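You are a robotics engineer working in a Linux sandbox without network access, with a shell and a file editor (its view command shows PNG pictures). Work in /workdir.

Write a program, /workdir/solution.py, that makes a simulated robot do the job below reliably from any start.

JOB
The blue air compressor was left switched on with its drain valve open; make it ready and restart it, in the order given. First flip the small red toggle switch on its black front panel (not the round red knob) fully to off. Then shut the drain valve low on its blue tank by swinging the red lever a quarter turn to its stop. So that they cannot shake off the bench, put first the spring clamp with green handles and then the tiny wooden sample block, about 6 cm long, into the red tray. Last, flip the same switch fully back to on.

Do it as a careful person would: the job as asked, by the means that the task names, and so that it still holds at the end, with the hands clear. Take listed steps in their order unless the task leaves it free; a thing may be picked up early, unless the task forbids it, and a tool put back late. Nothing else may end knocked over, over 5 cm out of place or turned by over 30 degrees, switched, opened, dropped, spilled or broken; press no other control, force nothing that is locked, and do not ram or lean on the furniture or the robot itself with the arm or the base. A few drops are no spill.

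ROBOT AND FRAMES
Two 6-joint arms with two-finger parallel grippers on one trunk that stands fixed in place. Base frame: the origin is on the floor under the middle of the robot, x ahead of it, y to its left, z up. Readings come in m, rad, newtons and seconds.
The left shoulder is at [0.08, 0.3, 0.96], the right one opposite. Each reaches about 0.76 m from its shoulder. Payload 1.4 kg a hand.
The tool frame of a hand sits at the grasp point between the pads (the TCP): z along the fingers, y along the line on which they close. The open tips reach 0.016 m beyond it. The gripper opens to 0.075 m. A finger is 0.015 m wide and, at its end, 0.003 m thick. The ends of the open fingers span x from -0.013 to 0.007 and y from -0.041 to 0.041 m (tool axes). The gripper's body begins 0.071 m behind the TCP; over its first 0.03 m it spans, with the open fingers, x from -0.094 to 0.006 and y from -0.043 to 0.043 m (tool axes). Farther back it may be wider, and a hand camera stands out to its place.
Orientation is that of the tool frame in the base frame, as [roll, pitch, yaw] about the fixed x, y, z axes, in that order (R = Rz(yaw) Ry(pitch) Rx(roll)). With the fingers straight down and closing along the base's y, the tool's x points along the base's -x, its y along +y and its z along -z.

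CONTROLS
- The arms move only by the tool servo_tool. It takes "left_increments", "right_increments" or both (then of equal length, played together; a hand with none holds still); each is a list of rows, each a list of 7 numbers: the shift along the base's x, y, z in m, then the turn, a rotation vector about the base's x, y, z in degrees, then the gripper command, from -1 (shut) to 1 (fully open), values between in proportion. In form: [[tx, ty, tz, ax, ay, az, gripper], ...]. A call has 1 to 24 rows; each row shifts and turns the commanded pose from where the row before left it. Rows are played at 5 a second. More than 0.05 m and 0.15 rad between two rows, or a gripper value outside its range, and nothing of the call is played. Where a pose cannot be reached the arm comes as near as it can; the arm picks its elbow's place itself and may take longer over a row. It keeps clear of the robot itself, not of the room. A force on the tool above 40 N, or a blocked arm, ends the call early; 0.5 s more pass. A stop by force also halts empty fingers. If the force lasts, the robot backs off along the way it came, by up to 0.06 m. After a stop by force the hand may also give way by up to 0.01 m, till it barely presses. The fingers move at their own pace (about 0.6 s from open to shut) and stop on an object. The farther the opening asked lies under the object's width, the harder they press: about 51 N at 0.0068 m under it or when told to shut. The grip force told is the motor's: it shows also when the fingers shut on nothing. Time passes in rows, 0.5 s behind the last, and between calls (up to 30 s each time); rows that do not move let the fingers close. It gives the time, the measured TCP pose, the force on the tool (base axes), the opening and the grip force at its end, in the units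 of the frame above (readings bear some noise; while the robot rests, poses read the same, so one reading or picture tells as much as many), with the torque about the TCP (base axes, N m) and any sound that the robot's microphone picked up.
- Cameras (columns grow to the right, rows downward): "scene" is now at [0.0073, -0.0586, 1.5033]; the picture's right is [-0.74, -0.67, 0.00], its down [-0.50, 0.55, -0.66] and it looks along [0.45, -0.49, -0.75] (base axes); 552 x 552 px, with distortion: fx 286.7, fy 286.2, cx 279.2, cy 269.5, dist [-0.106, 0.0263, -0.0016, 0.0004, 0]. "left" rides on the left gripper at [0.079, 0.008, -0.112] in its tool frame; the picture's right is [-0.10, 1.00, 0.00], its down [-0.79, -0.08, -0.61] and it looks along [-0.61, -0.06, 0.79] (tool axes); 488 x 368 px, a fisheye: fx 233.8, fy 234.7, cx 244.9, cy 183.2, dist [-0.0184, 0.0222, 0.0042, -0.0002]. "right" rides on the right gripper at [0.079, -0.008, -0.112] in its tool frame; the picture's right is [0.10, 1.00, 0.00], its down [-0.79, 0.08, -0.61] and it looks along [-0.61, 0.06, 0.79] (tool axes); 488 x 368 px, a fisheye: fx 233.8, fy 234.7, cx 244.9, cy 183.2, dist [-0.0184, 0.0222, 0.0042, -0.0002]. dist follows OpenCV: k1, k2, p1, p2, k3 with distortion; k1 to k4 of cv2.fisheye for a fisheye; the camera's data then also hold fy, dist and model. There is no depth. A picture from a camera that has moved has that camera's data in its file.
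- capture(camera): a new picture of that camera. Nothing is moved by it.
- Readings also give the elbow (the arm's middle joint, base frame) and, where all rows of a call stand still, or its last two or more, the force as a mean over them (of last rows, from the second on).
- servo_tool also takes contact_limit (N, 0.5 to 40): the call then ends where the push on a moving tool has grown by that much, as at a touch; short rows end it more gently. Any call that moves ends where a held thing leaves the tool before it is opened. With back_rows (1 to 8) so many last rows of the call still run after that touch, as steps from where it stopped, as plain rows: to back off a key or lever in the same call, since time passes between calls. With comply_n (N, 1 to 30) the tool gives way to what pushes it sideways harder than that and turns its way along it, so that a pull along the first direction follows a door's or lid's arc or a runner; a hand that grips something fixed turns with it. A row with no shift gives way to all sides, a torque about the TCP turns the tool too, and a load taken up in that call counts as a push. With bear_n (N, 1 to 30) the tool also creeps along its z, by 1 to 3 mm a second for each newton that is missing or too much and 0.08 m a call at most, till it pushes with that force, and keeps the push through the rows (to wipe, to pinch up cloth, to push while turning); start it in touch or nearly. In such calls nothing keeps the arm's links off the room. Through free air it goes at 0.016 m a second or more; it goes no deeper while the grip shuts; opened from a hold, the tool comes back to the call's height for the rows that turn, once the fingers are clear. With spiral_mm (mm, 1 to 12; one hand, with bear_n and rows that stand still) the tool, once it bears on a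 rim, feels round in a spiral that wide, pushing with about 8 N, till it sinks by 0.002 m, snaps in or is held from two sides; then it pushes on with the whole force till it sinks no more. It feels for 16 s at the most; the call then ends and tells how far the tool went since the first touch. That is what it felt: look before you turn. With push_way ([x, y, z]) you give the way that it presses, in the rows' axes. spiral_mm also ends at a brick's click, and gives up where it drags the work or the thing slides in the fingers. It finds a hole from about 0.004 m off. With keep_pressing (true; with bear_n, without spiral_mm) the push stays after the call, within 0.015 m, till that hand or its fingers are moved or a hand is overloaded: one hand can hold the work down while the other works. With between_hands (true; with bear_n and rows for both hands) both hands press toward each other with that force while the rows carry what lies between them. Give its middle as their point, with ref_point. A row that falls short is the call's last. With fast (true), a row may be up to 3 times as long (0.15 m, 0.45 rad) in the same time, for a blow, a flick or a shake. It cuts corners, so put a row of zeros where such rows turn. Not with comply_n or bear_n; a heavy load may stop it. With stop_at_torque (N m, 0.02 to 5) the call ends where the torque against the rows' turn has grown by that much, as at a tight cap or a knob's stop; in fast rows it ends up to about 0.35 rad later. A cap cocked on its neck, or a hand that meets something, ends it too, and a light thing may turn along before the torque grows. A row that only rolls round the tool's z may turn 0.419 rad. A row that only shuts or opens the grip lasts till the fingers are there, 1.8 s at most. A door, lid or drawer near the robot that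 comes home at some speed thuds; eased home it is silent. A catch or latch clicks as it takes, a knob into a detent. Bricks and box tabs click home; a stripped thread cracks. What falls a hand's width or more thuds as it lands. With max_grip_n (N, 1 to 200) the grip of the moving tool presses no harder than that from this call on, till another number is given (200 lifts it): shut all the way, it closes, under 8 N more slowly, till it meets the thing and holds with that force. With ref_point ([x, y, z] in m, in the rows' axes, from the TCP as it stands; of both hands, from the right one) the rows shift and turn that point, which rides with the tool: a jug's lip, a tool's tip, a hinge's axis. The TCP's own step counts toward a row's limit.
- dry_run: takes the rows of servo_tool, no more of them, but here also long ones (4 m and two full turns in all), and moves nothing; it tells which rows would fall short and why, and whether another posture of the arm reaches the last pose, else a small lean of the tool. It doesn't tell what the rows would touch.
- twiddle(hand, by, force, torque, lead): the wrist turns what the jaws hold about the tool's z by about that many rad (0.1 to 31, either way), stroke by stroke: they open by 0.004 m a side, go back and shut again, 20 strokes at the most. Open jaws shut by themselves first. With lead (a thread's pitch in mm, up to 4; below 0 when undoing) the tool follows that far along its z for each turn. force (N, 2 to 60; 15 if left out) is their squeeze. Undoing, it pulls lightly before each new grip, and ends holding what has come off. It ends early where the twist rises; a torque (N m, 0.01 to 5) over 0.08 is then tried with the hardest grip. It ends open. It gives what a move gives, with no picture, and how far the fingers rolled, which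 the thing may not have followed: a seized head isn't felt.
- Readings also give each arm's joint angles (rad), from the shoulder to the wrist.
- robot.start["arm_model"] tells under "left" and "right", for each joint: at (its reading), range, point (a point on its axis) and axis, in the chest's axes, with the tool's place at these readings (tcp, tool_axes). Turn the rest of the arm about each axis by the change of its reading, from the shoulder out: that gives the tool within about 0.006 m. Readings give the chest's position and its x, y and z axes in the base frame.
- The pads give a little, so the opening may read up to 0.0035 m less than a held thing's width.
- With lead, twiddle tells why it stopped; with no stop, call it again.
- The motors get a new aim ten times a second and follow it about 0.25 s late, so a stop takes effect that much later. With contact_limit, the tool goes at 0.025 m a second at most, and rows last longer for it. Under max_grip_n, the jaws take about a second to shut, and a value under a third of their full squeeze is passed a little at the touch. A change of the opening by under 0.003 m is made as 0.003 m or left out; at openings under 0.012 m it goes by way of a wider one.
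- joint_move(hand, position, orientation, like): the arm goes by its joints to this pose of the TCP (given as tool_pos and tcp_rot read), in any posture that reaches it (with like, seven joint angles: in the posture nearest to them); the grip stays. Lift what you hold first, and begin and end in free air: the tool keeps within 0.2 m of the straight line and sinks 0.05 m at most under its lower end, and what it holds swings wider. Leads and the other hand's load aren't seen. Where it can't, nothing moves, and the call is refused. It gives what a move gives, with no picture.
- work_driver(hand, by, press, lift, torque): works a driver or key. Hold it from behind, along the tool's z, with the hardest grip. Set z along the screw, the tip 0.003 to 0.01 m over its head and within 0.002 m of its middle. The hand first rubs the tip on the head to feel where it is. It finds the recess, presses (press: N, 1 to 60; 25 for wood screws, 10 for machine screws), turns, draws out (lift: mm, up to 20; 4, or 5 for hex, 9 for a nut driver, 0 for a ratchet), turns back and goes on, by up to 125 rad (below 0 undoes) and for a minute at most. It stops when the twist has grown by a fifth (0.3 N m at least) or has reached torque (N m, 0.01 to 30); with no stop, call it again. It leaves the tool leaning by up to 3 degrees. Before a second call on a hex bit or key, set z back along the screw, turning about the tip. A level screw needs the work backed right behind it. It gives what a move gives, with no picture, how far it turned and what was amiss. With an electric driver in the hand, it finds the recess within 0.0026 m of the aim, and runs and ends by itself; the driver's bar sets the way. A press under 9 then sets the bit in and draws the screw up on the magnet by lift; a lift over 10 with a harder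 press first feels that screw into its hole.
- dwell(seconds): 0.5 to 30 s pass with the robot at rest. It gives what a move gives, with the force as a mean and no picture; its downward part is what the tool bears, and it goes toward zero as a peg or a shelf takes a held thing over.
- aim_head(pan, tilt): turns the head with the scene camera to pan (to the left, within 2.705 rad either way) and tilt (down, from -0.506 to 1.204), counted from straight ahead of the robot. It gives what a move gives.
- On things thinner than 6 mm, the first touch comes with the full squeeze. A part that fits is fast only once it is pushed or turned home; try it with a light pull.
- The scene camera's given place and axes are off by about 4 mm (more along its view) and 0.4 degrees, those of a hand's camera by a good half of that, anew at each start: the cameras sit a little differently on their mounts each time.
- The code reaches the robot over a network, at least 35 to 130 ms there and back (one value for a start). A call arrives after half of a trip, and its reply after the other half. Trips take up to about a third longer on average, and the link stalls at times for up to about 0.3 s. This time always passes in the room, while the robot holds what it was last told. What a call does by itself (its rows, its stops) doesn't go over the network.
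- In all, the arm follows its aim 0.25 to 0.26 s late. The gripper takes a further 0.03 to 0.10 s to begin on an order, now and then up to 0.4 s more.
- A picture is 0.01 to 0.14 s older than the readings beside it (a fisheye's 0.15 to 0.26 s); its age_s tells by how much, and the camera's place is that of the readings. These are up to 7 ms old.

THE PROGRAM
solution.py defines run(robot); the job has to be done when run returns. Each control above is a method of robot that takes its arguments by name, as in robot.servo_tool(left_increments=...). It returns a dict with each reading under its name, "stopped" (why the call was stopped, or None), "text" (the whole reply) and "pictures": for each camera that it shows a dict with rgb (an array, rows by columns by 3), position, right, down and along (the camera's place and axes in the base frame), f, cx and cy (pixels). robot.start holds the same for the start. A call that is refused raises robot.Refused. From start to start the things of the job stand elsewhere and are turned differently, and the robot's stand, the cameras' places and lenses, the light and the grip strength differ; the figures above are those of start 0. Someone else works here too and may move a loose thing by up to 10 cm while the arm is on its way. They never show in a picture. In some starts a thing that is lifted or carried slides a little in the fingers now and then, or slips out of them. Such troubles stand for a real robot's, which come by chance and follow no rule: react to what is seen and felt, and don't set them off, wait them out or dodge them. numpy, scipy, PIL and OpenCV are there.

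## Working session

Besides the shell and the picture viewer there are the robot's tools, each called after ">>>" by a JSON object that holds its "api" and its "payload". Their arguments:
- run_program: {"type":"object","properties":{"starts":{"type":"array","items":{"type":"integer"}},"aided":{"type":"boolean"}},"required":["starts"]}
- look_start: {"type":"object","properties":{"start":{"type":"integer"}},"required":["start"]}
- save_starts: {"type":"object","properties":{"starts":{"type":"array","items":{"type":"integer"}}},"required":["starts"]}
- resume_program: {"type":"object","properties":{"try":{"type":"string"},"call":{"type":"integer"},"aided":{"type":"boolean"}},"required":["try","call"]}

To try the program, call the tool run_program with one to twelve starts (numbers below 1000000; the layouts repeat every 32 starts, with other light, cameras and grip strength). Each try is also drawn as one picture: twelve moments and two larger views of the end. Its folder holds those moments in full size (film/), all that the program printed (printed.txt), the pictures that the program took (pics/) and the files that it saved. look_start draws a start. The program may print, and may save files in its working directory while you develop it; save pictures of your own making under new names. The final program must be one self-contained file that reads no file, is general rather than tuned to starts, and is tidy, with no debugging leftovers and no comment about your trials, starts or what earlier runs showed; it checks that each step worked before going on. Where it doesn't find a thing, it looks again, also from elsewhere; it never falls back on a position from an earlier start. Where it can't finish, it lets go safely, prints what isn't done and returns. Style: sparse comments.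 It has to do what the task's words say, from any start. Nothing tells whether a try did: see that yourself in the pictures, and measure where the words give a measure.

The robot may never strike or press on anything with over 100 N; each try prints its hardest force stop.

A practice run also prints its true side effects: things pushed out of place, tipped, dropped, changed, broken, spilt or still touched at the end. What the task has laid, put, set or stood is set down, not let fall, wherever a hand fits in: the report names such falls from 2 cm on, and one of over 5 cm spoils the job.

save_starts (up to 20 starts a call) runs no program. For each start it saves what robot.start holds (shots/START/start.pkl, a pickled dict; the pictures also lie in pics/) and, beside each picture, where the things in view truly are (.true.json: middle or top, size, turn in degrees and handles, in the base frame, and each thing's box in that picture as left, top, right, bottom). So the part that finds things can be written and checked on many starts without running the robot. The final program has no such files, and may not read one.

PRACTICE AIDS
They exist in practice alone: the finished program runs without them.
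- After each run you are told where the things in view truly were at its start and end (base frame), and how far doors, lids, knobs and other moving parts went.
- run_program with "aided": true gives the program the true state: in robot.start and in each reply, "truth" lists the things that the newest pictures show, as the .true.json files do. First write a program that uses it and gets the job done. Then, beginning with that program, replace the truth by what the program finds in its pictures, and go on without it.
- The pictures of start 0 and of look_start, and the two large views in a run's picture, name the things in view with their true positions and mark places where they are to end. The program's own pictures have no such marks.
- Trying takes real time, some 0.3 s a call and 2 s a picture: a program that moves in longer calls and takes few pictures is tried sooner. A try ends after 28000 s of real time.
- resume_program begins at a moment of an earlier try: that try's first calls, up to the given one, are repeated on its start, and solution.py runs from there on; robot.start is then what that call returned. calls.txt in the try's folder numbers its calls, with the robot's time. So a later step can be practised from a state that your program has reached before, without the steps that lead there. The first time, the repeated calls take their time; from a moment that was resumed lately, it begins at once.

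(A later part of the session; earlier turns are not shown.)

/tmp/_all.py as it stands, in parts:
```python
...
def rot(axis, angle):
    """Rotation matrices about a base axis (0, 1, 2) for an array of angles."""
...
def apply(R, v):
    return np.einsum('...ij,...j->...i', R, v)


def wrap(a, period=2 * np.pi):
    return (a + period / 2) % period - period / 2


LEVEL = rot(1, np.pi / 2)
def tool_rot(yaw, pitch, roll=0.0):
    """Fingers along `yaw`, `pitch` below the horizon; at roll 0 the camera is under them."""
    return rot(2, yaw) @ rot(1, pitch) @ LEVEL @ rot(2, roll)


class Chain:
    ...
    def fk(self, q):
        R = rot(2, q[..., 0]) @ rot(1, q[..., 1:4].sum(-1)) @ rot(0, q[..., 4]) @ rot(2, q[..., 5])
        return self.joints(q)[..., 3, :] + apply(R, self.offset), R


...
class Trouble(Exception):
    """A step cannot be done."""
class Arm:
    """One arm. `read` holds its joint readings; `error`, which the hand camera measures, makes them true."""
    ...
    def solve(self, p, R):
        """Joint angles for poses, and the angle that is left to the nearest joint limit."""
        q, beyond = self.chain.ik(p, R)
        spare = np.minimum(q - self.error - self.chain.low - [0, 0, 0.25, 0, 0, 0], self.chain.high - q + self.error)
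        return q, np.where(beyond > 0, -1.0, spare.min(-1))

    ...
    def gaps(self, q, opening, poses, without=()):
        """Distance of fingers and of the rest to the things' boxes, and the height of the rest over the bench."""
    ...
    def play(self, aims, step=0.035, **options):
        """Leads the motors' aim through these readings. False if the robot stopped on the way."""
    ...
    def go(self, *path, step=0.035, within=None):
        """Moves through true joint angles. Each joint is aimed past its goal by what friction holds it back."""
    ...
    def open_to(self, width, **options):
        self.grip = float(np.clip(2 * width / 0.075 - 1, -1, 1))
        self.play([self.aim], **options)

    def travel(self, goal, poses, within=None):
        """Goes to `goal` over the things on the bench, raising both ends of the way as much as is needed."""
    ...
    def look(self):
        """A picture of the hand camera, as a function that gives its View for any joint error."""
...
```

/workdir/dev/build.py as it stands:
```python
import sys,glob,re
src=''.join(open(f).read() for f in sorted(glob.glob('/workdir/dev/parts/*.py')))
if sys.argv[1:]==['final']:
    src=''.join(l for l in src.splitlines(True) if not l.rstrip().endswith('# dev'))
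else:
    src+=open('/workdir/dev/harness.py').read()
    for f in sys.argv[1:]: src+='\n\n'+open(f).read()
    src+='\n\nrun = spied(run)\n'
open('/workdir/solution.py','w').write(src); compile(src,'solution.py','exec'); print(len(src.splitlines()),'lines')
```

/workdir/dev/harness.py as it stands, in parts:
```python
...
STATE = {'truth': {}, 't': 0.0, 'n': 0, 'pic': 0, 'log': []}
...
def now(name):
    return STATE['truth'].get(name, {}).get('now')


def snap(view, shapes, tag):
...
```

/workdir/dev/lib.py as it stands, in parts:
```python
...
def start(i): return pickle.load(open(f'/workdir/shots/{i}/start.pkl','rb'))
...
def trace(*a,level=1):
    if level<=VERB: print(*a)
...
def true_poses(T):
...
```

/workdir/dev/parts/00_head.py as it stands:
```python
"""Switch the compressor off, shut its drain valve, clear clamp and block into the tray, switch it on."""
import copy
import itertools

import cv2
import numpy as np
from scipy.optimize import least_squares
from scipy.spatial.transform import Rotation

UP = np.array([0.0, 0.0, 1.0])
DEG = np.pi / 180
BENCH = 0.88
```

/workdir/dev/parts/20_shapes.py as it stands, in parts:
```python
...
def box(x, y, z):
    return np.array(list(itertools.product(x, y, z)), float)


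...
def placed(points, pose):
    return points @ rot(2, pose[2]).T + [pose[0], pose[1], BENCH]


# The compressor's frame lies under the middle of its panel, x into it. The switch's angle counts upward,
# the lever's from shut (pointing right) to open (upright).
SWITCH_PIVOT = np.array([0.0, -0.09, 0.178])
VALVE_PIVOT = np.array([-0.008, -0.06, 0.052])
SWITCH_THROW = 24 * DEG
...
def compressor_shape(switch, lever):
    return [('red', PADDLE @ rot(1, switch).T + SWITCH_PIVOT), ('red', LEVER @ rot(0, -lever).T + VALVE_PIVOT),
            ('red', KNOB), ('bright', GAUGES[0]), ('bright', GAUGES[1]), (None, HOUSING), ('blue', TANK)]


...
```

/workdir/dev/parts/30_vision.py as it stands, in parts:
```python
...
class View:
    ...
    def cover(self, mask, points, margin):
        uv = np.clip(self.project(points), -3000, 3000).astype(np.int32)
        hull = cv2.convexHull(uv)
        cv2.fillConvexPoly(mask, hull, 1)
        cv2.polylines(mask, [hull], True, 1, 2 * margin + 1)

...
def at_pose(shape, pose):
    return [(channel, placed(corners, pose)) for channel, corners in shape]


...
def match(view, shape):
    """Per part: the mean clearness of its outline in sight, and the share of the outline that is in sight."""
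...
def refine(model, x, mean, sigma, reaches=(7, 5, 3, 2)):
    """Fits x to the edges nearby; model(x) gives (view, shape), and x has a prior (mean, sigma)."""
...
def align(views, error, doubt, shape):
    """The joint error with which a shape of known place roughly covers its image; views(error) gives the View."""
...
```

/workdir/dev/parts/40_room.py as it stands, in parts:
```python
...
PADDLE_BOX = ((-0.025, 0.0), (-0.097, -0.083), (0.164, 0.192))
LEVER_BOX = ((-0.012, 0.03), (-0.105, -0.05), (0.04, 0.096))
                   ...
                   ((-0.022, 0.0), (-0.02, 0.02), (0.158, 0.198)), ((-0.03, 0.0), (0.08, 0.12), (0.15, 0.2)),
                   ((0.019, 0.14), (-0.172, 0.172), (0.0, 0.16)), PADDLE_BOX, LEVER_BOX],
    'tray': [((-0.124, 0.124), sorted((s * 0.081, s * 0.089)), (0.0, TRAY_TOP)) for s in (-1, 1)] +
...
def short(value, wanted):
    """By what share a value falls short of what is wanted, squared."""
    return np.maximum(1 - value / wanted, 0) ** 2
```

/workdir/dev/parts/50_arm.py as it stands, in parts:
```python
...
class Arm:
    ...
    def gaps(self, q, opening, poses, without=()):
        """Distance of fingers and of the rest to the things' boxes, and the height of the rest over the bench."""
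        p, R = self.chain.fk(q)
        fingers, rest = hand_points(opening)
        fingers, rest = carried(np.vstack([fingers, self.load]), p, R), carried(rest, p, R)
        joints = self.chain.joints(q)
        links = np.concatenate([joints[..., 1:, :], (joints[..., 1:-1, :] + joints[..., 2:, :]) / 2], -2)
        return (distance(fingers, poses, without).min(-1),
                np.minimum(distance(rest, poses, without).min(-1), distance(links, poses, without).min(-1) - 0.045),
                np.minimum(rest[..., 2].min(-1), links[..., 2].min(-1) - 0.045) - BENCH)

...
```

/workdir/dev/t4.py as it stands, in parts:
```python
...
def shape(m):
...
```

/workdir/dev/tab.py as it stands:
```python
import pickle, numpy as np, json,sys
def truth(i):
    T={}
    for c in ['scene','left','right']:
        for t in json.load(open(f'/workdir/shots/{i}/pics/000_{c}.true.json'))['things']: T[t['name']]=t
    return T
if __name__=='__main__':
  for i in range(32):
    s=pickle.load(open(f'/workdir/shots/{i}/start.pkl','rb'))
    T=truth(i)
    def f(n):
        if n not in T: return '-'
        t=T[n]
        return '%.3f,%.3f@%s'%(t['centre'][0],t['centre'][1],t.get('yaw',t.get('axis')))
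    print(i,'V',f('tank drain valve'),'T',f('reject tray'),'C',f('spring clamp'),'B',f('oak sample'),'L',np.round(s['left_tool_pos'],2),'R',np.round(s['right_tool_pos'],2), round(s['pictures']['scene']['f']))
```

View /workdir/pics/z.png

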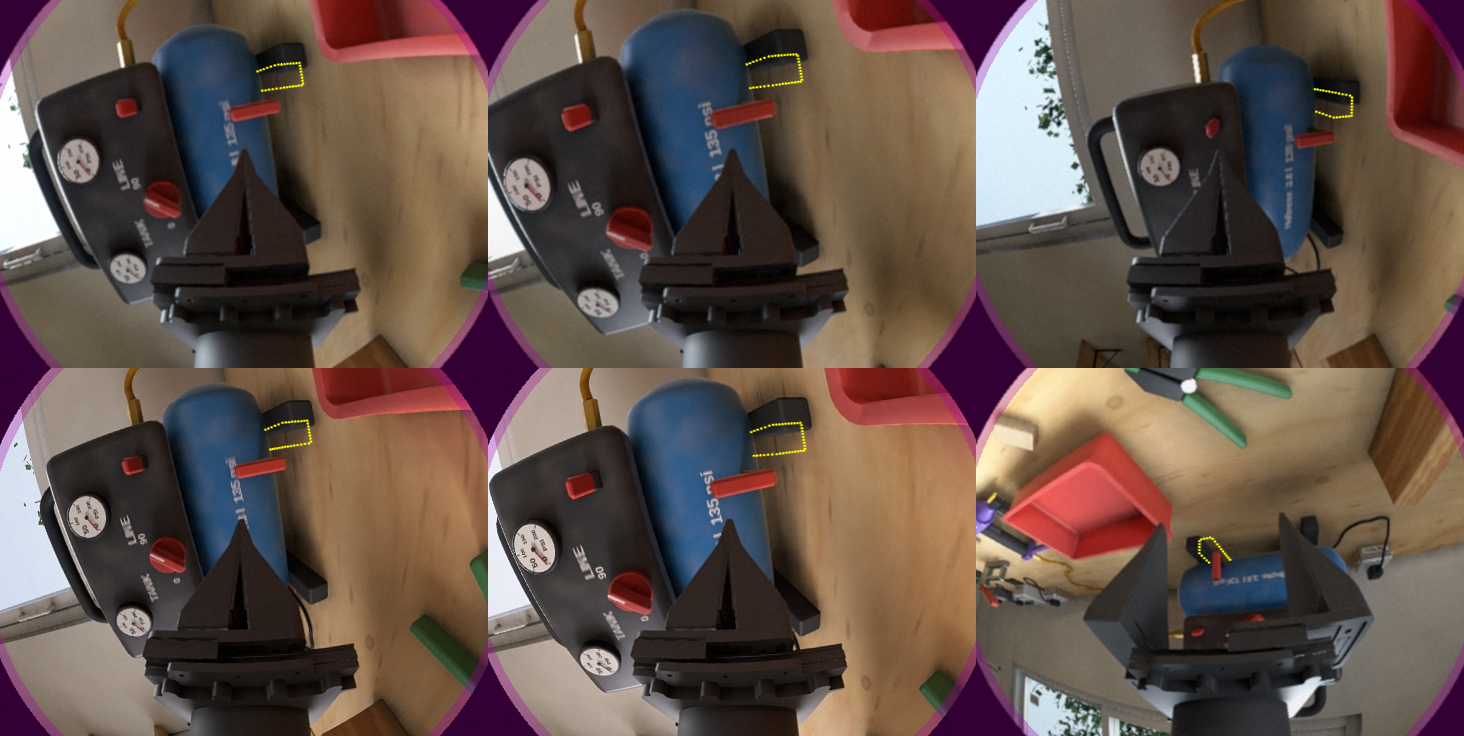

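```bash
cd /workdir && python - <<'E'
p='dev/parts/40_room.py'; s=open(p).read()
s=s.replace("((0.019, 0.14), (-0.172, 0.172), (0.0, 0.16)), PADDLE_BOX, LEVER_BOX],","((0.019, 0.14), (-0.172, 0.172), (0.0, 0.16)), ((0.006, 0.15), (-0.132, -0.104), (0.0, 0.028)),\n                   PADDLE_BOX, LEVER_BOX],")
open(p,'w').write(s)
E
cat > dev/parts/60_world.py <<'E'


class World:
    """What is known of the bench: poses (x, y, yaw) of its things and the angles of switch and lever."""

    def __init__(self, robot):
        self.robot, self.arms = robot, [Arm(robot, side) for side in ('left', 'right')]
        self.poses, self.angles = {}, np.array([SWITCH_THROW, np.pi / 2])

    def look_at_panel(self, arm):
        """Measures the arm's error against the compressor, and reads switch and lever."""
        views, guess = arm.look(), np.r_[0.8 * arm.error, self.poses['compressor'], self.angles]
        doubt = np.r_[arm.DOUBT, 0.002, 0.002, 0.02, 0.4, 0.4]

        def model(x):
            return views(x[:6]), at_pose(compressor_shape(*x[9:]), x[6:9])
        x = np.r_[align(views, arm.error, arm.DOUBT, model(guess)[1]), guess[6:]]
        x = refine(model, x, guess, doubt, (8, 6, 4))
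        for part, control in enumerate((SWITCH, VALVE)):
            trials = [np.r_[x[:9 + part], angle, x[10 + part:]] for angle in np.linspace(*control.ends, 13)]
            x = max(trials, key=lambda trial: redness(*model(trial), part))
        guess[9:] = x[9:]
        x = refine(model, x, guess, doubt, (5, 4, 3, 2))
        clear, sight = match(*model(x))
        snap(model(x)[0], [model(x)[1]], 'panel')  # dev
        trace('panel', arm.side, np.round(x[:6] * 1000), 'dp', np.round((arm.chain.fk(arm.read + x[:6])[0] - arm.chain.fk(arm.read)[0]) * 1000), 'angles', np.round(x[9:] / DEG, 1), 'true', now('compressor switch'), now('tank drain valve'), np.round(clear, 1), np.round(sight[:2], 1))  # dev
        if clear @ sight < 1.2:
            return np.zeros(2, bool)
        read = (clear[:2] > 0.55) & (sight[:2] > 0.4)
        arm.error, self.poses['compressor'], self.angles = x[:6], x[6:9], np.where(read, x[9:], self.angles)
        return read
E
cat >> dev/parts/30_vision.py <<'E'


def redness(view, shape, part):
    """Sum over a part's image of how far it is red rather than not."""
    mask = np.zeros_like(view.hidden)
    view.cover(mask, shape[part][1], 0)
    return (np.minimum(view.maps['red'][(mask > 0) & (view.hidden == 0)], 1) - 0.5).sum()
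E
cat > dev/parts/70_controls.py <<'E'


# The arms are too soft to push switch or lever over, but they twist well: each is pinched and turned about its axis.

class Control(NamedTuple):
    name: str
    part: int
    ends: tuple
    slack: float
    pivot: np.ndarray
    axis: tuple
    points: tuple  # where the handle points at angle 0
    radius: float  # where it is pinched
    size: tuple  # length and width between the pads
    pad: float  # how far beyond the TCP the pads take it
    lead: float  # how far the jaws may be turned ahead of it
    box: tuple
    pitches: range
    rolls: range


SWITCH = Control('switch', 0, (-SWITCH_THROW, SWITCH_THROW), 11 * DEG, SWITCH_PIVOT, (0, 1, 0), (-1, 0, 0),
                 0.016, (0.02, 0.007), 0.009, 20 * DEG, PADDLE_BOX, range(-28, 29, 4), range(-100, -79, 5))
VALVE = Control('valve', 1, (0.0, np.pi / 2), 4.5 * DEG, VALVE_PIVOT, (-1, 0, 0), (0, -1, 0),
                0.019, (0.048, 0.0124), 0.002, 82 * DEG, LEVER_BOX, range(8, 33, 4), range(-112, -69, 6))
STAND_OFF = 0.055


def plan_stroke(world, control, goal):
    """The arm, the opening, the turning axis and the poses (p, R) of the best stroke toward `goal`."""
    pose, angle = world.poses['compressor'], world.angles[control.part]
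    frame, pivot = rot(2, pose[2]), placed(control.pivot, pose)
    along = frame @ Rotation.from_rotvec(angle * np.array(control.axis)).apply(control.points)
    axis = frame @ control.axis * (1 if goal > np.mean(control.ends) else -1)
    yaw, pitch, roll = box(range(-35, 26, 5), control.pitches, control.rolls).T * DEG
    R = frame @ tool_rot(yaw, pitch, roll)
    lead = wrap(np.arctan2(-R[..., 1] @ along, R[..., 1] @ np.cross(axis, along)) - 0.7, np.pi) + 0.7
    askew = np.abs(R[..., 1] @ axis)
    keep = (lead > 0) & (lead < control.lead) & (askew < 0.37)
    R, lead, askew, yaw = R[keep], lead[keep], askew[keep], yaw[keep]
    opening = min(0.072, np.dot(control.size, [np.sin(lead.max()), np.cos(lead.max())]) + 0.022)
    turns = np.linspace(0, abs(goal - angle) + 0.16, int(abs(goal - angle) / 0.14) + 3)
    swing = Rotation.from_rotvec(turns[:, None] * axis).as_matrix()
    p = pivot + apply(swing, (control.radius * along - R @ [-0.002, 0, control.pad])[:, None])
    R = swing @ R[:, None]
    best = (np.inf,)
    for arm in world.arms:
        q, spare = arm.solve(p, R)
        fine = np.cumprod((spare > 0.05) & (arm.solve(p - STAND_OFF * R[..., 2], R)[1] > 0.05), 1) > 0
        fingers, rest, height = arm.gaps(q[fine], opening, world.poses, [control.box])
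        cost = np.full(fine.shape, np.inf)
        cost[fine] = np.where((fingers > 0) & (rest > 0.006) & (height > 0.012), 0, np.inf)
        cost[fine] += 3 * short(rest, 0.025) + 2 * short(height, 0.04) + short(fingers, 0.005) + short(spare[fine], 0.2)
        cost = np.maximum.accumulate(cost, 1) + 3 * (turns[-1] - turns) + (3 * askew ** 2 + yaw ** 2)[:, None]
        cost[:, 0] = np.inf
        k, last = np.unravel_index(cost.argmin(), cost.shape)
        if cost[k, last] < best[0]:
            best = cost[k, last], arm, opening, axis, list(zip(p[k, :last + 1], R[k, :last + 1]))
            note = 'stroke %s %s from %.0f: cost %.2f ypr %s lead %.0f turn %.0f/%.0f open %.3f gaps %s' % (control.name, arm.side, angle / DEG, cost[k, last], np.round(Rotation.from_matrix(frame.T @ R[k, 0] @ LEVEL.T).as_euler('ZYX', degrees=True)), lead[k] / DEG, turns[last] / DEG, turns[-1] / DEG, opening, np.round(np.min(arm.gaps(q[k, :last + 1], opening, world.poses, [control.box]), 1) * 1000))  # dev
    if best[0] == np.inf:
        raise Trouble('the %s is out of reach' % control.name)
    trace(note)  # dev
    return best[1:]


def set_control(world, control, goal):
    """Turns a control to one of its ends, stroke by stroke, until the hand camera shows it there."""
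    twist_limit, last = 0.11, None
    for _ in range(9):
        before = world.angles[control.part]
        arm, opening, axis, stroke = plan_stroke(world, control, goal)
        planned = world.poses['compressor']

        def joints(p, R, back=0.0):
            p, R = shifted(p, R, planned, world.poses['compressor'])
            return arm.solve(p - back * R[:, 2], R)[0]
        world.employ(arm)
        arm.grip = 2 * opening / 0.075 - 1
        arm.travel(joints(*stroke[0], STAND_OFF + 0.02 * (last is not arm)), world.poses)
        last = arm
        if not world.look_at_panel(arm)[control.part]:
            arm.go(joints(*stroke[0], STAND_OFF + 0.04))
            if not world.look_at_panel(arm)[control.part]:
                continue
        if abs(world.angles[control.part] - before) > 0.25:
            if abs(world.angles[control.part] - goal) < control.slack:
                return
            continue
        arm.go(joints(*stroke[0], 0.03), within=0.002)
        world.look_at_panel(arm)
        arm.go(joints(*stroke[0], 0.025), within=0.002)
        arm.go(joints(*stroke[0]), step=0.012, within=0.002)
        lag = arm.aim - arm.read
        arm.open_to(0.0, max_grip_n=200)
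        trace('pinched', arm.width, 'force', arm.force)  # dev
        stalled = False
        for p, R in stroke[1:] if arm.width > 0.003 else ():
            moved = arm.play([joints(p, R) - arm.error + lag], step=0.02)
            twist = Rotation.from_matrix(arm.chain.fk(arm.aim)[1] @ arm.chain.fk(arm.read)[1].T).as_rotvec() @ axis
            trace('  twist %.3f' % twist, 'width', arm.width, 'lag', np.round((arm.aim - arm.read) * 1000), arm.force)  # dev
            stalled = twist > twist_limit or not moved
            if stalled:
                break
        arm.play([arm.read])
        arm.open_to(arm.width + 0.018)
        p, R = arm.pose()
        arm.go(arm.solve(p - STAND_OFF * R[:, 2], R)[0], step=0.02)
        if world.look_at_panel(arm)[control.part] and abs(world.angles[control.part] - goal) < control.slack:
            return
        twist_limit = min(twist_limit + 0.04 * stalled, 0.2)
    raise Trouble('the %s did not get to its stop' % control.name)
E
python - <<'E'
p='/workdir/dev/parts/00_head.py'; s=open(p).read()
s=s.replace("import itertools\n","import itertools\nfrom typing import NamedTuple\n"); open(p,'w').write(s)
p='/workdir/dev/parts/20_shapes.py'; s=open(p).read()
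s=s.replace("# The compressor's frame",'''def shifted(p, R, old, new):
    """A hand pose that keeps its place to a thing which goes from one pose to another."""
    turn = rot(2, new[2] - old[2])
    return turn @ (p - [*old[:2], 0]) + [*new[:2], 0], turn @ R


# The compressor's frame'''); open(p,'w').write(s)
p='/workdir/dev/parts/60_world.py'; s=open(p).read()
s=s.replace("    def look_at_panel",'''    def employ(self, arm):
        pass

    def look_at_panel'''); open(p,'w').write(s)
E
cat > dev/t7.py <<'E'
from lib import *
import lib
class Fake:
    def __init__(s,i): s.start=start(i)
def world(i):
    w=World(Fake(i)); w.poses=true_poses(truth(i)); return w
if __name__=='__main__':
  for i in (1,3,9,16,19,0,7,17,30):
    w=world(i); print('start',i); t0=time.time()
    for ctl,angs,goal in ((SWITCH,[24],-24),(SWITCH,[-24],24),(VALVE,[90,55,20],0)):
        for a in angs:
            w.angles[ctl.part]=a*DEG
            try: plan_stroke(w,ctl,goal*DEG)
            except Trouble as e: print(e,a)
    print('%.1fs'%(time.time()-t0))
E
cd dev && python t7.py
```

```text
start 1
stroke switch left from 24: cost 1.51 ypr [  0.  20. -90.] lead 4 turn 41/57 open 0.035 gaps [ 1. 19. 39.]
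stroke switch left from -24: cost 1.37 ypr [ -0. -20. -90.] lead 4 turn 41/57 open 0.035 gaps [ 1. 19. 41.]
stroke valve left from 90: cost 3.71 ypr [ -10.   12. -106.] lead 76 turn 46/99 open 0.071 gaps [ 3. 16. 19.]
stroke valve left from 55: cost 2.61 ypr [ -15.   16. -100.] lead 49 turn 40/64 open 0.071 gaps [ 0. 20. 30.]
stroke valve left from 20: cost 1.60 ypr [ -15.   16. -100.] lead 14 turn 29/29 open 0.069 gaps [ 1. 16. 21.]
0.5s
start 3
stroke switch left from 24: cost 1.57 ypr [  0.  12. -90.] lead 12 turn 33/57 open 0.035 gaps [ 2. 24. 40.]
stroke switch left from -24: cost 1.43 ypr [ -0. -20. -90.] lead 4 turn 33/57 open 0.035 gaps [ 3. 22. 38.]
stroke valve left from 90: cost 3.72 ypr [ -10.   12. -106.] lead 76 turn 46/99 open 0.071 gaps [ 3. 16. 19.]
stroke valve left from 55: cost 2.67 ypr [ -15.   12. -106.] lead 42 turn 40/64 open 0.071 gaps [ 2. 17. 16.]
stroke valve left from 20: cost 1.60 ypr [ -15.   16. -100.] lead 14 turn 29/29 open 0.069 gaps [ 1. 16. 21.]
0.4s
start 9
stroke switch right from 24: cost 1.85 ypr [  0.  12. -85.] lead 12 turn 25/57 open 0.035 gaps [ 3. 21. 80.]
stroke switch right from -24: cost 1.91 ypr [  0. -12. -80.] lead 12 turn 25/57 open 0.035 gaps [ 4. 20. 80.]
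stroke valve left from 90: cost 4.62 ypr [  -5.    8. -100.] lead 81 turn 23/99 open 0.071 gaps [ 7. 15. 21.]
stroke valve right from 55: cost 3.12 ypr [  -5.   12. -100.] lead 46 turn 32/64 open 0.071 gaps [ 4. 11. 24.]
stroke valve left from 20: cost 2.23 ypr [-10.  12. -94.] lead 18 turn 7/29 open 0.069 gaps [ 4. 14. 23.]
0.3s
start 16
stroke switch right from 24: cost 1.51 ypr [  0.  20. -90.] lead 4 turn 41/57 open 0.035 gaps [ 1. 22. 37.]
stroke switch right from -24: cost 1.37 ypr [ -0. -20. -90.] lead 4 turn 41/57 open 0.035 gaps [ 1. 23. 39.]
stroke valve right from 90: cost 4.61 ypr [ -20.    8. -106.] lead 77 turn 46/99 open 0.071 gaps [ 3.  8. 13.]
stroke valve right from 55: cost 2.39 ypr [-25.   8. -94.] lead 55 turn 56/64 open 0.071 gaps [ 5.  7. 15.]
stroke valve right from 20: cost 1.28 ypr [-25.  12. -94.] lead 21 turn 22/29 open 0.069 gaps [ 3. 16. 23.]
0.6s
start 19
stroke switch left from 24: cost 1.51 ypr [  0.  20. -90.] lead 4 turn 41/57 open 0.035 gaps [ 1. 16. 36.]
stroke switch left from -24: cost 1.37 ypr [ -0. -20. -90.] lead 4 turn 41/57 open 0.035 gaps [ 1. 18. 38.]
stroke valve left from 90: cost 3.74 ypr [ -10.   12. -106.] lead 76 turn 46/99 open 0.071 gaps [ 3. 16. 19.]
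stroke valve left from 55: cost 2.61 ypr [ -15.   16. -100.] lead 49 turn 40/64 open 0.071 gaps [ 0. 20. 30.]
stroke valve left from 20: cost 1.60 ypr [ -15.   16. -100.] lead 14 turn 29/29 open 0.069 gaps [ 1. 16. 21.]
0.7s
start 0
stroke switch right from 24: cost 1.84 ypr [  0.  12. -85.] lead 12 turn 25/57 open 0.035 gaps [ 3. 23. 81.]
stroke switch right from -24: cost 1.73 ypr [  0. -12. -85.] lead 12 turn 33/57 open 0.035 gaps [ 2. 19. 77.]
stroke valve right from 90: cost 3.71 ypr [ -10.   12. -106.] lead 76 turn 46/99 open 0.071 gaps [ 3. 16. 19.]
stroke valve right from 55: cost 2.61 ypr [ -15.   16. -100.] lead 49 turn 40/64 open 0.071 gaps [ 0. 20. 30.]
stroke valve right from 20: cost 1.61 ypr [-15.  16. -94.] lead 20 turn 29/29 open 0.069 gaps [ 2. 13. 29.]
0.5s
start 7
stroke switch left from 24: cost 1.60 ypr [  0.  16. -90.] lead 8 turn 33/57 open 0.035 gaps [ 2. 31. 58.]
stroke switch left from -24: cost 1.42 ypr [ -0. -16. -90.] lead 8 turn 33/57 open 0.035 gaps [ 3. 30. 57.]
stroke valve left from 90: cost 3.71 ypr [ -10.   12. -106.] lead 76 turn 46/99 open 0.071 gaps [ 3. 16. 19.]
stroke valve left from 55: cost 2.61 ypr [ -15.   16. -100.] lead 49 turn 40/64 open 0.071 gaps [ 0. 20. 30.]
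stroke valve left from 20: cost 1.61 ypr [-15.  16. -94.] lead 20 turn 29/29 open 0.069 gaps [ 2. 13. 29.]
0.5s
start 17
stroke switch left from 24: cost 1.60 ypr [  0.  16. -90.] lead 8 turn 33/57 open 0.035 gaps [ 2. 21. 59.]
stroke switch left from -24: cost 1.42 ypr [ -0. -16. -90.] lead 8 turn 33/57 open 0.035 gaps [ 3. 20. 58.]
stroke valve left from 90: cost 3.71 ypr [ -10.   12. -106.] lead 76 turn 46/99 open 0.071 gaps [ 3. 16. 19.]
stroke valve left from 55: cost 2.58 ypr [ -20.   12. -106.] lead 44 turn 48/64 open 0.071 gaps [ 1. 13. 16.]
stroke valve left from 20: cost 1.53 ypr [-15.  16. -94.] lead 20 turn 29/29 open 0.069 gaps [ 2. 13. 29.]
0.4s
start 30
stroke switch left from 24: cost 1.73 ypr [ -5.  12. -95.] lead 12 turn 33/57 open 0.035 gaps [ 2. 21. 40.]
stroke switch left from -24: cost 1.51 ypr [-10. -20. -90.] lead 4 turn 33/57 open 0.035 gaps [ 3. 28. 40.]
stroke valve left from 90: cost 4.70 ypr [ -20.    8. -106.] lead 77 turn 46/99 open 0.071 gaps [ 3.  7. 13.]
stroke valve left from 55: cost 3.22 ypr [ -20.    8. -100.] lead 48 turn 32/64 open 0.071 gaps [ 4.  9. 18.]
stroke valve left from 20: cost 1.98 ypr [-25.  12. -94.] lead 21 turn 22/29 open 0.069 gaps [ 3. 10. 23.]
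0.4s
```

```bash
cd /workdir && python - <<'E'
p='dev/parts/70_controls.py'; s=open(p).read()
old=s[s.index("    yaw, pitch, roll = box(range"):s.index("    best = (np.inf,)")]
new='''    yaw, pitch, roll, swivel = np.array(list(itertools.product(
        range(-35, 26, 5), control.pitches, control.rolls, (0, 1)))).T
    R = frame @ tool_rot(yaw * DEG, pitch * DEG, roll * DEG)
    lead = wrap(np.arctan2(-R[..., 1] @ along, R[..., 1] @ np.cross(axis, along)) - 0.7, np.pi) + 0.7
    askew = np.abs(R[..., 1] @ axis)
    keep = (lead > 0) & (lead < control.lead) & (askew < 0.37)
    R, swivel, dislike = R[keep, None], swivel[keep, None], (3 * askew ** 2 + (yaw * DEG) ** 2 + 0.2 * swivel)[keep]
    opening = min(0.072, np.dot(control.size, [np.sin(lead[keep].max()), np.cos(lead[keep].max())]) + 0.022)
    turns = np.linspace(0, abs(goal - angle) + 0.16, int(abs(goal - angle) / 0.14) + 3)
    swing = Rotation.from_rotvec(turns[:, None] * axis).as_matrix()
    # The handle can swivel between the pads, which lets the fingers keep their heading.
    heading = apply(np.swapaxes(swing @ R, -1, -2), R[..., 2])
    R = swing @ R @ rot(1, swivel * np.arctan2(heading[..., 0], heading[..., 2]))
    p = pivot + control.radius * swing @ along - R @ [-0.002, 0, control.pad]
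'''
s=s.replace(old,new).replace("(3 * askew ** 2 + yaw ** 2)[:, None]","dislike[:, None]").replace("lead[k] / DEG","lead[keep][k] / DEG").replace("lead %.0f turn","lead %.0f turn")
open(p,'w').write(s)
p='dev/parts/50_arm.py'; s=open(p).read()
s=s.replace(".min(-1) - 0.045",".min(-1) - 0.038"); open(p,'w').write(s)
E
cd dev && sed -i 's/(1,3,9,16,19,0,7,17,30)/(3,9,16,0,30)/' t7.py && python t7.py
cat > exp5.py <<'E'
def run(robot):
    w = World(robot); w.poses = true_poses(STATE['truth'])
    for arm in w.arms:
        p, R = arm.pose(); arm.go(arm.solve(p + [0, 0, max(0, 0.98 - p[2])], R)[0])
    def employ(arm):
        for o in w.arms:
            if o is not arm: o.travel(np.array([o.sign * 0.6, -0.1, 1.9, 0.6, 0, 0]), w.poses)
    w.employ = employ
    set_control(w, SWITCH, -SWITCH_THROW)
    set_control(w, VALVE, 0.0)
    set_control(w, SWITCH, SWITCH_THROW)
    arm = w.arms[0]; r = STATE['log'][-2][2]
    arm.aim = arm.aim + 0.03
    r = robot.joint_move(hand='left', position=r['left_tool_pos'], orientation=r['left_tcp_rot'], like=r['left_joint angles']); r0 = arm.read.copy(); arm.note(r); arm.aim = r0.copy()
    trace('jm', np.round((arm.read - r0) * 1000), r['text'][-200:])
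    for d in (0.015, 0.015, -0.015, -0.015, -0.015, -0.015):
        arm.play([arm.aim - d * np.array([1, 1, -1, 1, 1, 1])]); trace('after', np.round((arm.aim - r0) * 1000), np.round((arm.aim - arm.read) * 1000))
E
cd .. && python dev/build.py dev/exp5.py
```

```text
start 3
stroke switch left from 24: cost 1.56 ypr [  0.  12. -90.] lead 12 turn 33/57 open 0.035 gaps [ 2. 27. 47.]
stroke switch left from -24: cost 1.39 ypr [ -0. -20. -90.] lead 4 turn 33/57 open 0.035 gaps [ 3. 25. 45.]
stroke valve left from 90: cost 3.72 ypr [ -10.   12. -106.] lead 76 turn 46/99 open 0.071 gaps [ 3. 16. 19.]
stroke valve left from 55: cost 2.67 ypr [ -15.   12. -106.] lead 42 turn 40/64 open 0.071 gaps [ 2. 17. 16.]
stroke valve left from 20: cost 1.60 ypr [ -15.   16. -100.] lead 14 turn 29/29 open 0.069 gaps [ 1. 16. 21.]
1.0s
start 9
stroke switch right from 24: cost 1.80 ypr [  0.  12. -90.] lead 12 turn 25/57 open 0.035 gaps [ 3. 24. 84.]
stroke switch right from -24: cost 1.74 ypr [  0. -12. -85.] lead 12 turn 25/57 open 0.035 gaps [ 5. 24. 83.]
stroke valve right from 90: cost 4.12 ypr [   0.   16. -106.] lead 73 turn 61/99 open 0.071 gaps [ 2. 11. 17.]
stroke valve right from 55: cost 3.12 ypr [  -5.   12. -100.] lead 46 turn 32/64 open 0.071 gaps [ 4. 11. 24.]
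stroke valve left from 20: cost 2.23 ypr [-10.  12. -94.] lead 18 turn 7/29 open 0.069 gaps [ 4. 14. 23.]
0.8s
start 16
stroke switch right from 24: cost 1.51 ypr [  0.  20. -90.] lead 4 turn 41/57 open 0.035 gaps [ 1. 29. 44.]
stroke switch right from -24: cost 1.37 ypr [ -0. -20. -90.] lead 4 turn 41/57 open 0.035 gaps [ 1. 30. 46.]
stroke valve right from 90: cost 4.54 ypr [ -15.    8. -106.] lead 76 turn 46/99 open 0.071 gaps [ 4.  9. 13.]
stroke valve right from 55: cost 2.39 ypr [-25.   8. -94.] lead 55 turn 56/64 open 0.071 gaps [ 5.  7. 15.]
stroke valve right from 20: cost 1.08 ypr [-25.   8. -94.] lead 20 turn 29/29 open 0.069 gaps [ 5. 13. 18.]
1.3s
start 0
stroke switch right from 24: cost 1.80 ypr [  0.  12. -90.] lead 12 turn 25/57 open 0.035 gaps [ 3. 26. 85.]
stroke switch right from -24: cost 1.65 ypr [  0. -12. -90.] lead 12 turn 33/57 open 0.035 gaps [ 2. 22. 80.]
stroke valve right from 90: cost 3.69 ypr [  -5.   16. -112.] lead 69 turn 69/99 open 0.071 gaps [ 1. 14. 18.]
stroke valve right from 55: cost 2.61 ypr [ -15.   16. -100.] lead 49 turn 40/64 open 0.071 gaps [ 0. 20. 30.]
stroke valve right from 20: cost 1.61 ypr [-15.  16. -94.] lead 20 turn 29/29 open 0.069 gaps [ 2. 13. 29.]
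1.0s
start 30
stroke switch left from 24: cost 1.60 ypr [  0.  12. -85.] lead 12 turn 33/57 open 0.035 gaps [ 2. 24. 50.]
stroke switch left from -24: cost 1.44 ypr [-10. -24. -90.] lead 0 turn 41/57 open 0.035 gaps [ 2. 25. 31.]
stroke valve left from 90: cost 4.70 ypr [ -20.    8. -106.] lead 77 turn 46/99 open 0.071 gaps [ 3.  7. 13.]
stroke valve left from 55: cost 3.22 ypr [ -20.    8. -100.] lead 48 turn 32/64 open 0.071 gaps [ 4.  9. 18.]
stroke valve left from 20: cost 1.98 ypr [-25.  12. -94.] lead 21 turn 22/29 open 0.069 gaps [ 3. 10. 23.]
0.8s
846 lines
```

>>> {"api": "run_program", "payload": {"starts": [9,4], "aided": true}}

```text
start 9: the program crashed; ended at 28 s after 21 calls; force stops 1, the hardest at 54 N; side effects: vise jaw is still touched; picture: runs/007_start9/film.png
truly, at the start (base frame, m): compressor switch middle [0.731, -0.07, 1.064], turned to 24.0 degrees (shut -24.0, open 24.0); tank drain valve middle [0.737, -0.04, 0.951], turned to 90.0 degrees (shut 0.0, open 90.0); spring clamp middle [0.495, 0.056, 0.89], turned -124.0 degrees; reject tray middle [0.558, -0.195, 0.91], turned 90.0 degrees; oak sample middle [0.361, -0.164, 0.889], turned -140.0 degrees; vise screw middle [0.251, 0.518, 0.888], turned to 3547.5 degrees (shut 0.0, open 7200.0); newel block middle [0.53, 0.25, 0.924], turned -10.0 degrees; brad nailer middle [0.537, -0.445, 0.906], turned 90.0 degrees; nailer magazine middle [0.56, -0.351, 0.904], slid to 0.0 (shut 0.0, open 0.11); vise jaw middle [0.32, 0.55, 0.955], slid to 0.0493 (shut 0.0, open 0.1); spring clamp handle middle [0.458, 0.071, 0.89], turned to -0.0 degrees (shut 0.0, open 38.0); pulls drawer middle [0.564, -0.273, 0.761], slid to 0.0 (shut 0.0, open 0.328); hinges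 drawer middle [0.564, 0.343, 0.761], slid to 0.0 (shut 0.0, open 0.328)
truly, at the end (base frame, m): compressor switch middle [0.731, -0.07, 1.052], turned to -24.0 degrees (shut -24.0, open 24.0); tank drain valve middle [0.737, -0.04, 0.951], turned to 90.0 degrees (shut 0.0, open 90.0); spring clamp middle [0.495, 0.056, 0.89], turned -124.0 degrees; reject tray middle [0.558, -0.195, 0.91], turned 90.0 degrees; oak sample middle [0.361, -0.164, 0.889], turned -140.0 degrees; air regulator knob middle [0.735, 0.02, 1.058], turned to 45.0 degrees (shut -90.0, open 90.0); vise jaw middle [0.32, 0.55, 0.955], slid to 0.0493 (shut 0.0, open 0.1); vise screw middle [0.251, 0.518, 0.888], turned to 3547.3 degrees (shut 0.0, open 7200.0); air compressor middle [0.827, 0.02, 1.057], turned -90.0 degrees; safety valve ring middle [0.725, 0.12, 1.058], slid to -0.0 (shut 0.0, open 0.008); newel block middle [0.53, 0.25, 0.924], turned -10.0 degrees; spring clamp handle middle [0.458, 0.071, 0.89], turned to -0.0 degrees (shut 0.0, open 38.0); nailer magazine middle [0.56, -0.351, 0.904], slid to 0.0 (shut 0.0, open 0.11); hinges drawer middle [0.564, 0.343, 0.761], slid to 0.0 (shut 0.0, open 0.328); pulls drawer middle [0.564, -0.273, 0.761], slid to 0.0 (shut 0.0, open 0.328); power cord middle [0.845, 0.25, 0.898]
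truly, parts that move: compressor switch turns from -24 (shut) to 24 (open) degrees: 24 at the start, -24 to 24 on the way, -24 at the end; tank drain valve turns from 0 (shut) to 90 (open) degrees: 90 at the start, 90 to 90 on the way, 90 at the end; vise screw turns from 0 (shut) to 7200 (open) degrees: 3547.5 at the start, 3547.3 to 3547.5 on the way, 3547.3 at the end; nailer magazine slides from 0 (shut) to 110 (open) mm: 0 at the start, 0 to 0 on the way, 0 at the end; vise jaw slides from 0 (shut) to 100 (open) mm: 49.3 at the start, 49.3 to 49.3 on the way, 49.3 at the end; spring clamp handle turns from 0 (shut) to 38 (open) degrees: -0 at the start, -0 to -0 on the way, -0 at the end; pulls drawer slides from 0 (shut) to 328 (open) mm: 0 at the start, 0 to 0 on the way, 0 at the end; hinges drawer slides from 0 (shut) to 328 (open) mm: 0 at the start, 0 to 0 on the way, 0 at the end
Traceback (most recent call last):
  File "solution.py", line 821, in go
    run(Spy(robot))
    ~~~^^^^^^^^^^^^
  File "solution.py", line 836, in run
    set_control(w, VALVE, 0.0)
    ~~~~~~~~~~~^^^^^^^^^^^^^^^
  File "solution.py", line 722, in set_control
    world.employ(arm)
    ~~~~~~~~~~~~^^^^^
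  File "solution.py", line 833, in employ
    if o is not arm: o.travel(np.array([o.sign * 0.6, -0.1, 1.9, 0.6, 0, 0]), w.poses)
                     ~~~~~~~~^^^^^^^^^^^^^^^^^^^^^^^^^^^^^^^^^^^^^^^^^^^^^^^^^^^^^^^^^
  File "solution.py", line 586, in travel
    raise Trouble('the %s arm was stopped on its way' % self.side)
<run_path>.Trouble: the left arm was stopped on its way

start 4: the program ran to its end; ended at 111 s after 107 calls; force stops 0; side effects: none; picture: runs/007_start4/film.png
truly, at the start (base frame, m): compressor switch middle [0.731, 0.08, 1.064], turned to 24.0 degrees (shut -24.0, open 24.0); tank drain valve middle [0.737, 0.11, 0.951], turned to 90.0 degrees (shut 0.0, open 90.0); spring clamp middle [0.484, 0.176, 0.89], turned -139.0 degrees; reject tray middle [0.558, -0.045, 0.91], turned 90.0 degrees; oak sample middle [0.402, -0.033, 0.889], turned -143.0 degrees; nailer safety nose middle [0.44, -0.192, 0.906], slid to -0.0 (shut 0.0, open 0.006); spring clamp handle middle [0.451, 0.2, 0.89], turned to -0.0 degrees (shut 0.0, open 38.0); nailer trigger middle [0.494, -0.315, 0.906], slid to -0.0 (shut 0.0, open 0.006); brad nailer middle [0.537, -0.295, 0.906], turned 90.0 degrees; newel block middle [0.53, 0.4, 0.924], turned -10.0 degrees; nailer magazine middle [0.56, -0.201, 0.904], slid to 0.0 (shut 0.0, open 0.11); pulls drawer middle [0.564, -0.123, 0.761], slid to 0.0 (shut 0.0, open 0.328); nailer magazine catch middle [0.625, -0.186, 0.906], turned to -0.0 degrees (shut 0.0, open 14.0); hinges drawer middle [0.564, 0.493, 0.761], slid to 0.0 (shut 0.0, open 0.328); niche back middle [0.43, -0.65, 0.886], turned -93.0 degrees
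truly, at the end (base frame, m): compressor switch middle [0.739, 0.073, 1.064], turned to 22.9 degrees (shut -24.0, open 24.0); tank drain valve middle [0.745, 0.083, 0.931], turned to -0.0 degrees (shut 0.0, open 90.0); spring clamp middle [0.475, 0.177, 0.89], turned -141.0 degrees; reject tray middle [0.558, -0.045, 0.91], turned 90.0 degrees; oak sample middle [0.402, -0.033, 0.889], turned -143.0 degrees; air regulator knob middle [0.739, 0.163, 1.058], turned to 45.0 degrees (shut -90.0, open 90.0); niche back middle [0.43, -0.65, 0.886], turned -93.0 degrees; air compressor middle [0.831, 0.167, 1.057], turned -88.0 degrees; safety valve ring middle [0.725, 0.262, 1.058], slid to -0.0 (shut 0.0, open 0.008); brad nailer middle [0.537, -0.295, 0.906], turned 90.0 degrees; nailer trigger middle [0.494, -0.315, 0.906], slid to -0.0 (shut 0.0, open 0.006); nailer magazine catch middle [0.625, -0.186, 0.906], turned to -0.0 degrees (shut 0.0, open 14.0); spring clamp handle middle [0.443, 0.202, 0.89], turned to -0.0 degrees (shut 0.0, open 38.0); nailer safety nose middle [0.44, -0.192, 0.906], slid to -0.0 (shut 0.0, open 0.006); staple gun lever middle [0.631, -0.704, 1.004], turned to -0.0 degrees (shut 0.0, open 24.0); nailer magazine middle [0.56, -0.201, 0.904], slid to 0.0 (shut 0.0, open 0.11)
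truly, parts that move: compressor switch turns from -24 (shut) to 24 (open) degrees: 24 at the start, -24 to 24 on the way, 22.9 at the end; tank drain valve turns from 0 (shut) to 90 (open) degrees: 90 at the start, -0 to 90 on the way, -0 at the end; nailer safety nose slides from 0 (shut) to 6 (open) mm: -0 at the start, -0 to -0 on the way, -0 at the end; spring clamp handle turns from 0 (shut) to 38 (open) degrees: -0 at the start, -0 to -0 on the way, -0 at the end; nailer trigger slides from 0 (shut) to 6 (open) mm: -0 at the start, -0 to -0 on the way, -0 at the end; nailer magazine slides from 0 (shut) to 110 (open) mm: 0 at the start, 0 to 0 on the way, 0 at the end; pulls drawer slides from 0 (shut) to 328 (open) mm: 0 at the start, 0 to 0 on the way, 0 at the end; nailer magazine catch turns from 0 (shut) to 14 (open) degrees: -0 at the start, -0 to -0 on the way, -0 at the end
```

```bash
cd /workdir/runs && for d in $(ls -dt * | head -2); do echo $d; grep -v ' go \|capture\|travel' $d/trace.txt | cut -c1-190; done
```

```text
007_start4
[  2   2.3] stroke switch left from 24: cost 1.51 ypr [  0.  20. -90.] lead 4 turn 41/57 open 0.035 gaps [ 1. 25. 45.]
[  6  11.6] panel left [ 7. 14. 10. 19.  8. -6.] dp [  0.   3. -18.] angles [22.4 85.8] true 23.9 90.0 [1.  1.  1.  1.  0.  0.  0.6] [1. 1.]
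[ 10  14.6] panel left [ 7. 16.  9. 13. 15.  5.] dp [  1.   2. -18.] angles [21.9 87.1] true 23.9 90.0 [1.  1.  0.9 1.  0.  0.  0.6] [1. 1.]
[ 17  22.6] pinched 0.0068 force [-8.2  2.7  0.2]
[ 18  23.7]   twist 0.060 width 0.0068 lag [   5.   44.   -2. -106.   -5.   -5.] [-12.2   2.5   7. ]
[ 19  24.9]   twist 0.070 width 0.0068 lag [   8.   59.  -15. -118.    5.   -3.] [-21.2   6.1   4.9]
[ 20  26.2]   twist 0.025 width 0.0068 lag [ 13.  39. -28. -38.   9. -10.] [-26.3   7.3   1.6]
[ 21  27.4]   twist -0.007 width 0.0068 lag [ 13.  18. -27.  18.   5.  -9.] [-26.    5.9  -0.2]
[ 22  28.6]    ! servo_tool {'heard': 'click'} None
[ 22  28.6]   twist -0.021 width 0.0068 lag [ 12.  11. -24.  37.   1. -14.] [-19.1   4.7   0.6]
[ 27  32.5] panel left [22. 17.  2. 34. 27. -5.] dp [  8.   7. -19.] angles [-25.3  87.5] true -24.0 90.0 [1.  1.  0.9 1.  0.  0.  0.6] [1. 1.]
[ 27  32.5] stroke valve left from 87: cost 3.53 ypr [  -5.   16. -106.] lead 72 turn 64/97 open 0.071 gaps [ 1. 15. 20.]
[ 31  37.3] panel left [24. 13.  2. 41. 36. -8.] dp [  1.   9. -18.] angles [-24.4  88.3] true -24.0 90.0 [0.9 1.  1.  1.  0.9 0.  0.7] [1. 1.]
[ 35  40.3] panel left [20.  9.  2. 48. 30. -9.] dp [  0.   9. -18.] angles [-25.2  88.1] true -24.0 90.0 [0.9 1.  0.9 1.  0.8 0.  0.6] [1. 1.]
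[ 39  44.9] pinched 0.0524 force [-5.4  1.8  2. ]
[ 40  46.1]   twist 0.057 width 0.0524 lag [ -0.  20. -24.   9.  -3.  56.] [-8.9  3.   1.9]
[ 41  47.2]   twist 0.062 width 0.0524 lag [ -2.  19. -19.   0. -14.  61.] [-9.8  2.1  1.4]
[ 42  48.4]   twist 0.061 width 0.0524 lag [ -3.  18. -13. -12. -16.  61.] [-16.6   5.4   2.4]
[ 43  49.6]   twist 0.075 width 0.052 lag [ -2.  21. -12. -21. -15.  78.] [-10.2   3.1   1.2]
[ 44  50.7]   twist 0.083 width 0.052 lag [ -4.  22. -16. -15. -19.  84.] [-10.1   3.8   0.9]
[ 45  51.9]   twist 0.076 width 0.052 lag [ -3.  20. -11. -21. -11.  81.] [-11.5   3.5   0.8]
[ 46  53.1]   twist 0.073 width 0.052 lag [ -2.  19.  -9. -20.  -7.  79.] [-10.1   3.1   1.3]
[ 47  54.2]   twist 0.073 width 0.052 lag [  1.  17.  -4. -23.  -1.  81.] [-18.    6.3  -0.4]
[ 52  58.4] panel left [ 16.   8.  12.  73.  16. -14.] dp [ -7.  11. -25.] angles [-24.   16.7] true -24.0 33.6 [0.  0.3 0.9 0.  0.  0.  0.5] [0. 1.]
[ 52  58.4] stroke valve left from 88: cost 3.49 ypr [ -10.   12. -106.] lead 74 turn 57/97 open 0.071 gaps [ 2. 15. 19.]
[ 56  63.3] panel left [ 21.  12.  -2.  51.  29. -14.] dp [  1.   9. -18.] angles [-25.3  32.3] true -24.0 33.6 [0.9 1.  0.9 0.8 1.  0.  0.7] [1. 1.]
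[ 56  63.3] stroke valve left from 32: cost 1.72 ypr [ -20.   12. -100.] lead 27 turn 41/41 open 0.071 gaps [ 2. 12. 18.]
[ 60  67.2] panel left [ 20.  12.  -3.  49.  28. -11.] dp [  0.   9. -18.] angles [-25.   31.8] true -24.0 33.6 [0.8 1.  0.9 0.9 1.  0.  0.7] [1. 1.]
[ 63  69.2] panel left [ 23.  10.  -2.  54.  21. -13.] dp [  1.  12. -18.] angles [-27.4  30.9] true -24.0 33.6 [1.  1.  0.9 0.6 1.  0.  0.6] [1. 1.]
[ 66  73.1] pinched 0.015 force [-3.8 -0.5  0.1]
[ 67  74.0]   twist 0.051 width 0.015 lag [ -9.  -2. -14.  20. -20.  49.] [-5.1  2.7  0.4]
[ 68  75.0]   twist 0.108 width 0.0153 lag [-16.  -4. -20.  31. -44. 104.] [-8.6  5.7  0.1]
[ 69  76.0]   twist 0.181 width 0.0167 lag [-22.  -5. -23.  35. -64. 174.] [-12.5   5.6   0. ]
[ 74  80.3] panel left [ 19.  11.   0.  50.  19. -12.] dp [ -1.  10. -18.] angles [-27.7  -0.8] true -24.0 -0.0 [1.  1.  0.9 0.8 1.  0.  0.6] [1. 1.]
[ 74  80.3] stroke switch left from -28: cost 1.44 ypr [ -0. -20. -90.] lead 8 turn 38/61 open 0.035 gaps [ 3. 18. 45.]
[ 76  84.3]    ! servo_tool {'the left forearm leant on something, up to 10 N': ''} None
[ 78  85.4] panel left [ 19.   8.  -4.  57.  21. -10.] dp [  9.   5. -15.] angles [-20.4   0.2] true -24.0 -0.0 [1.  1.  1.  1.  0.9 0.  0.7] [1. 1.]
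[ 83  89.2] panel left [ 18.   7.  -2.  63.  22. -11.] dp [  9.   5. -17.] angles [-19.7   0.3] true -24.0 -0.0 [1.  1.  0.8 1.  0.  0.  0.6] [1. 1.]
[ 90  96.0] pinched 0.0068 force [-10.7   1.6  -0.3]
[ 91  97.2]   twist 0.001 width 0.0068 lag [  8. -24. -32.  60.  23.   7.] [-14.1   1.9  -6.4]
[ 92  98.4]   twist -0.016 width 0.0068 lag [  8. -17. -23.  24.  23.  11.] [-1.9  0.  -4. ]
[ 93  99.5]   twist -0.017 width 0.0068 lag [  7. -23.  -9.  14.  20.  11.] [ 3.1 -2.9 -3.3]
[ 94 100.7]   twist 0.001 width 0.0068 lag [  6. -31. -14.  45.  15.   6.] [16.  -6.5 -3.2]
[ 95 101.9]   twist 0.010 width 0.0068 lag [  2. -33. -21.  64.   3.  -1.] [ 8.9 -4.4 -5.6]
[ 97 103.6]    ! servo_tool {'heard': 'click'} None
[100 105.8] panel left [ 16.   6.   1.  60.  15. -17.] dp [  0.   9. -18.] angles [26.2  0.1] true 22.8 -0.0 [1.  1.  1.  1.  0.  0.  0.6] [1. 1.]
[101 106.8] jm [ 1.  1. -1.  5. -0. -1.] 0, 2.131, 0.368, 1.571, 0.002]
right_elbow: [0.0562, -0.2971, 1.223]
chest position: [-0.0, 0.0001, 0.96]
chest axes: [[1.0, 0.0, 0.0], [0.0, 1.0, 0.0], [0.0, 0.0, 1.0]]
head pan, tilt: [0.134, 0.859]
[102 107.6] after [-15. -15.  15. -15. -15. -15.] [ -6. -14.   7.  -7. -10.  -9.]
[103 108.4] after [-30. -30.  30. -30. -30. -30.] [ -4. -16.   8. -12. -10.  -2.]
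[104 109.1] after [-15. -15.  15. -15. -15. -15.] [  5.  -1. -11.   8.   0.   1.]
[105 109.9] after [0. 0. 0. 0. 0. 0.] [  2.  14. -10.   4.   3.   3.]
[106 110.7] after [ 15.  15. -15.  15.  15.  15.] [  3.  12. -12.   9.   2.   4.]
[107 111.4] after [ 30.  30. -30.  30.  30.  30.] [  5.  14. -13.  11.  11.   4.]
007_start9
[  2   2.5] stroke switch right from 24: cost 1.80 ypr [  0.  12. -90.] lead 12 turn 25/57 open 0.035 gaps [ 3. 24. 84.]
[  6  12.1] panel right [  8.  -5.  -0.  11.  11. -18.] dp [-3.  2.  2.] angles [30.4 87.5] true 23.9 90.0 [1.  1.  1.  1.  0.  0.  0.5] [1. 1.]
[  9  14.5] panel right [ 13.  -3.   1.   5.  12. -21.] dp [-4.  6.  2.] angles [29.8 87.5] true 23.9 90.0 [1.  1.  1.  1.  0.  0.  0.4] [1. 1.]
[ 12  17.8] pinched 0.007 force [-2.  -0.6  0.9]
[ 13  19.0]   twist -0.005 width 0.007 lag [ -9.  -8.  18.  -5. -25.   4.] [6.9 5.  2. ]
[ 14  20.3]   twist 0.013 width 0.007 lag [ -4.   9.   4. -28.   1.  -3.] [8.  5.3 1. ]
[ 15  21.4]   twist 0.016 width 0.007 lag [ -4.  10.   1. -30.   3.  -1.] [-6.  -3.6  3.5]
[ 17  23.6]    ! servo_tool {'heard': 'click'} None
[ 20  26.1] panel right [  8.   3.   6. -16.  14. -10.] dp [-3.  2. -1.] angles [-23.2  89. ] true -24.0 90.0 [ 1.   1.   1.   1.  -0.1  0.   0.6] [1. 1.]
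[ 20  26.1] stroke valve right from 89: cost 4.26 ypr [   0.   16. -106.] lead 72 turn 60/98 open 0.071 gaps [ 2.  8. 18.]
[ 21  27.5]    ! servo_tool {'stops so far': '1, the hardest at 54 N', 'stopped in row 2 (left hand)': 'the force on the tool passed its limit at 54 N (the readings are from after the stop);
[ 21  27.5] STOPPED stopped in row 2 (left hand): the force on the tool passed its limit at 54 N (the readings are from after the stop); the commanded pose is now the measured one
```

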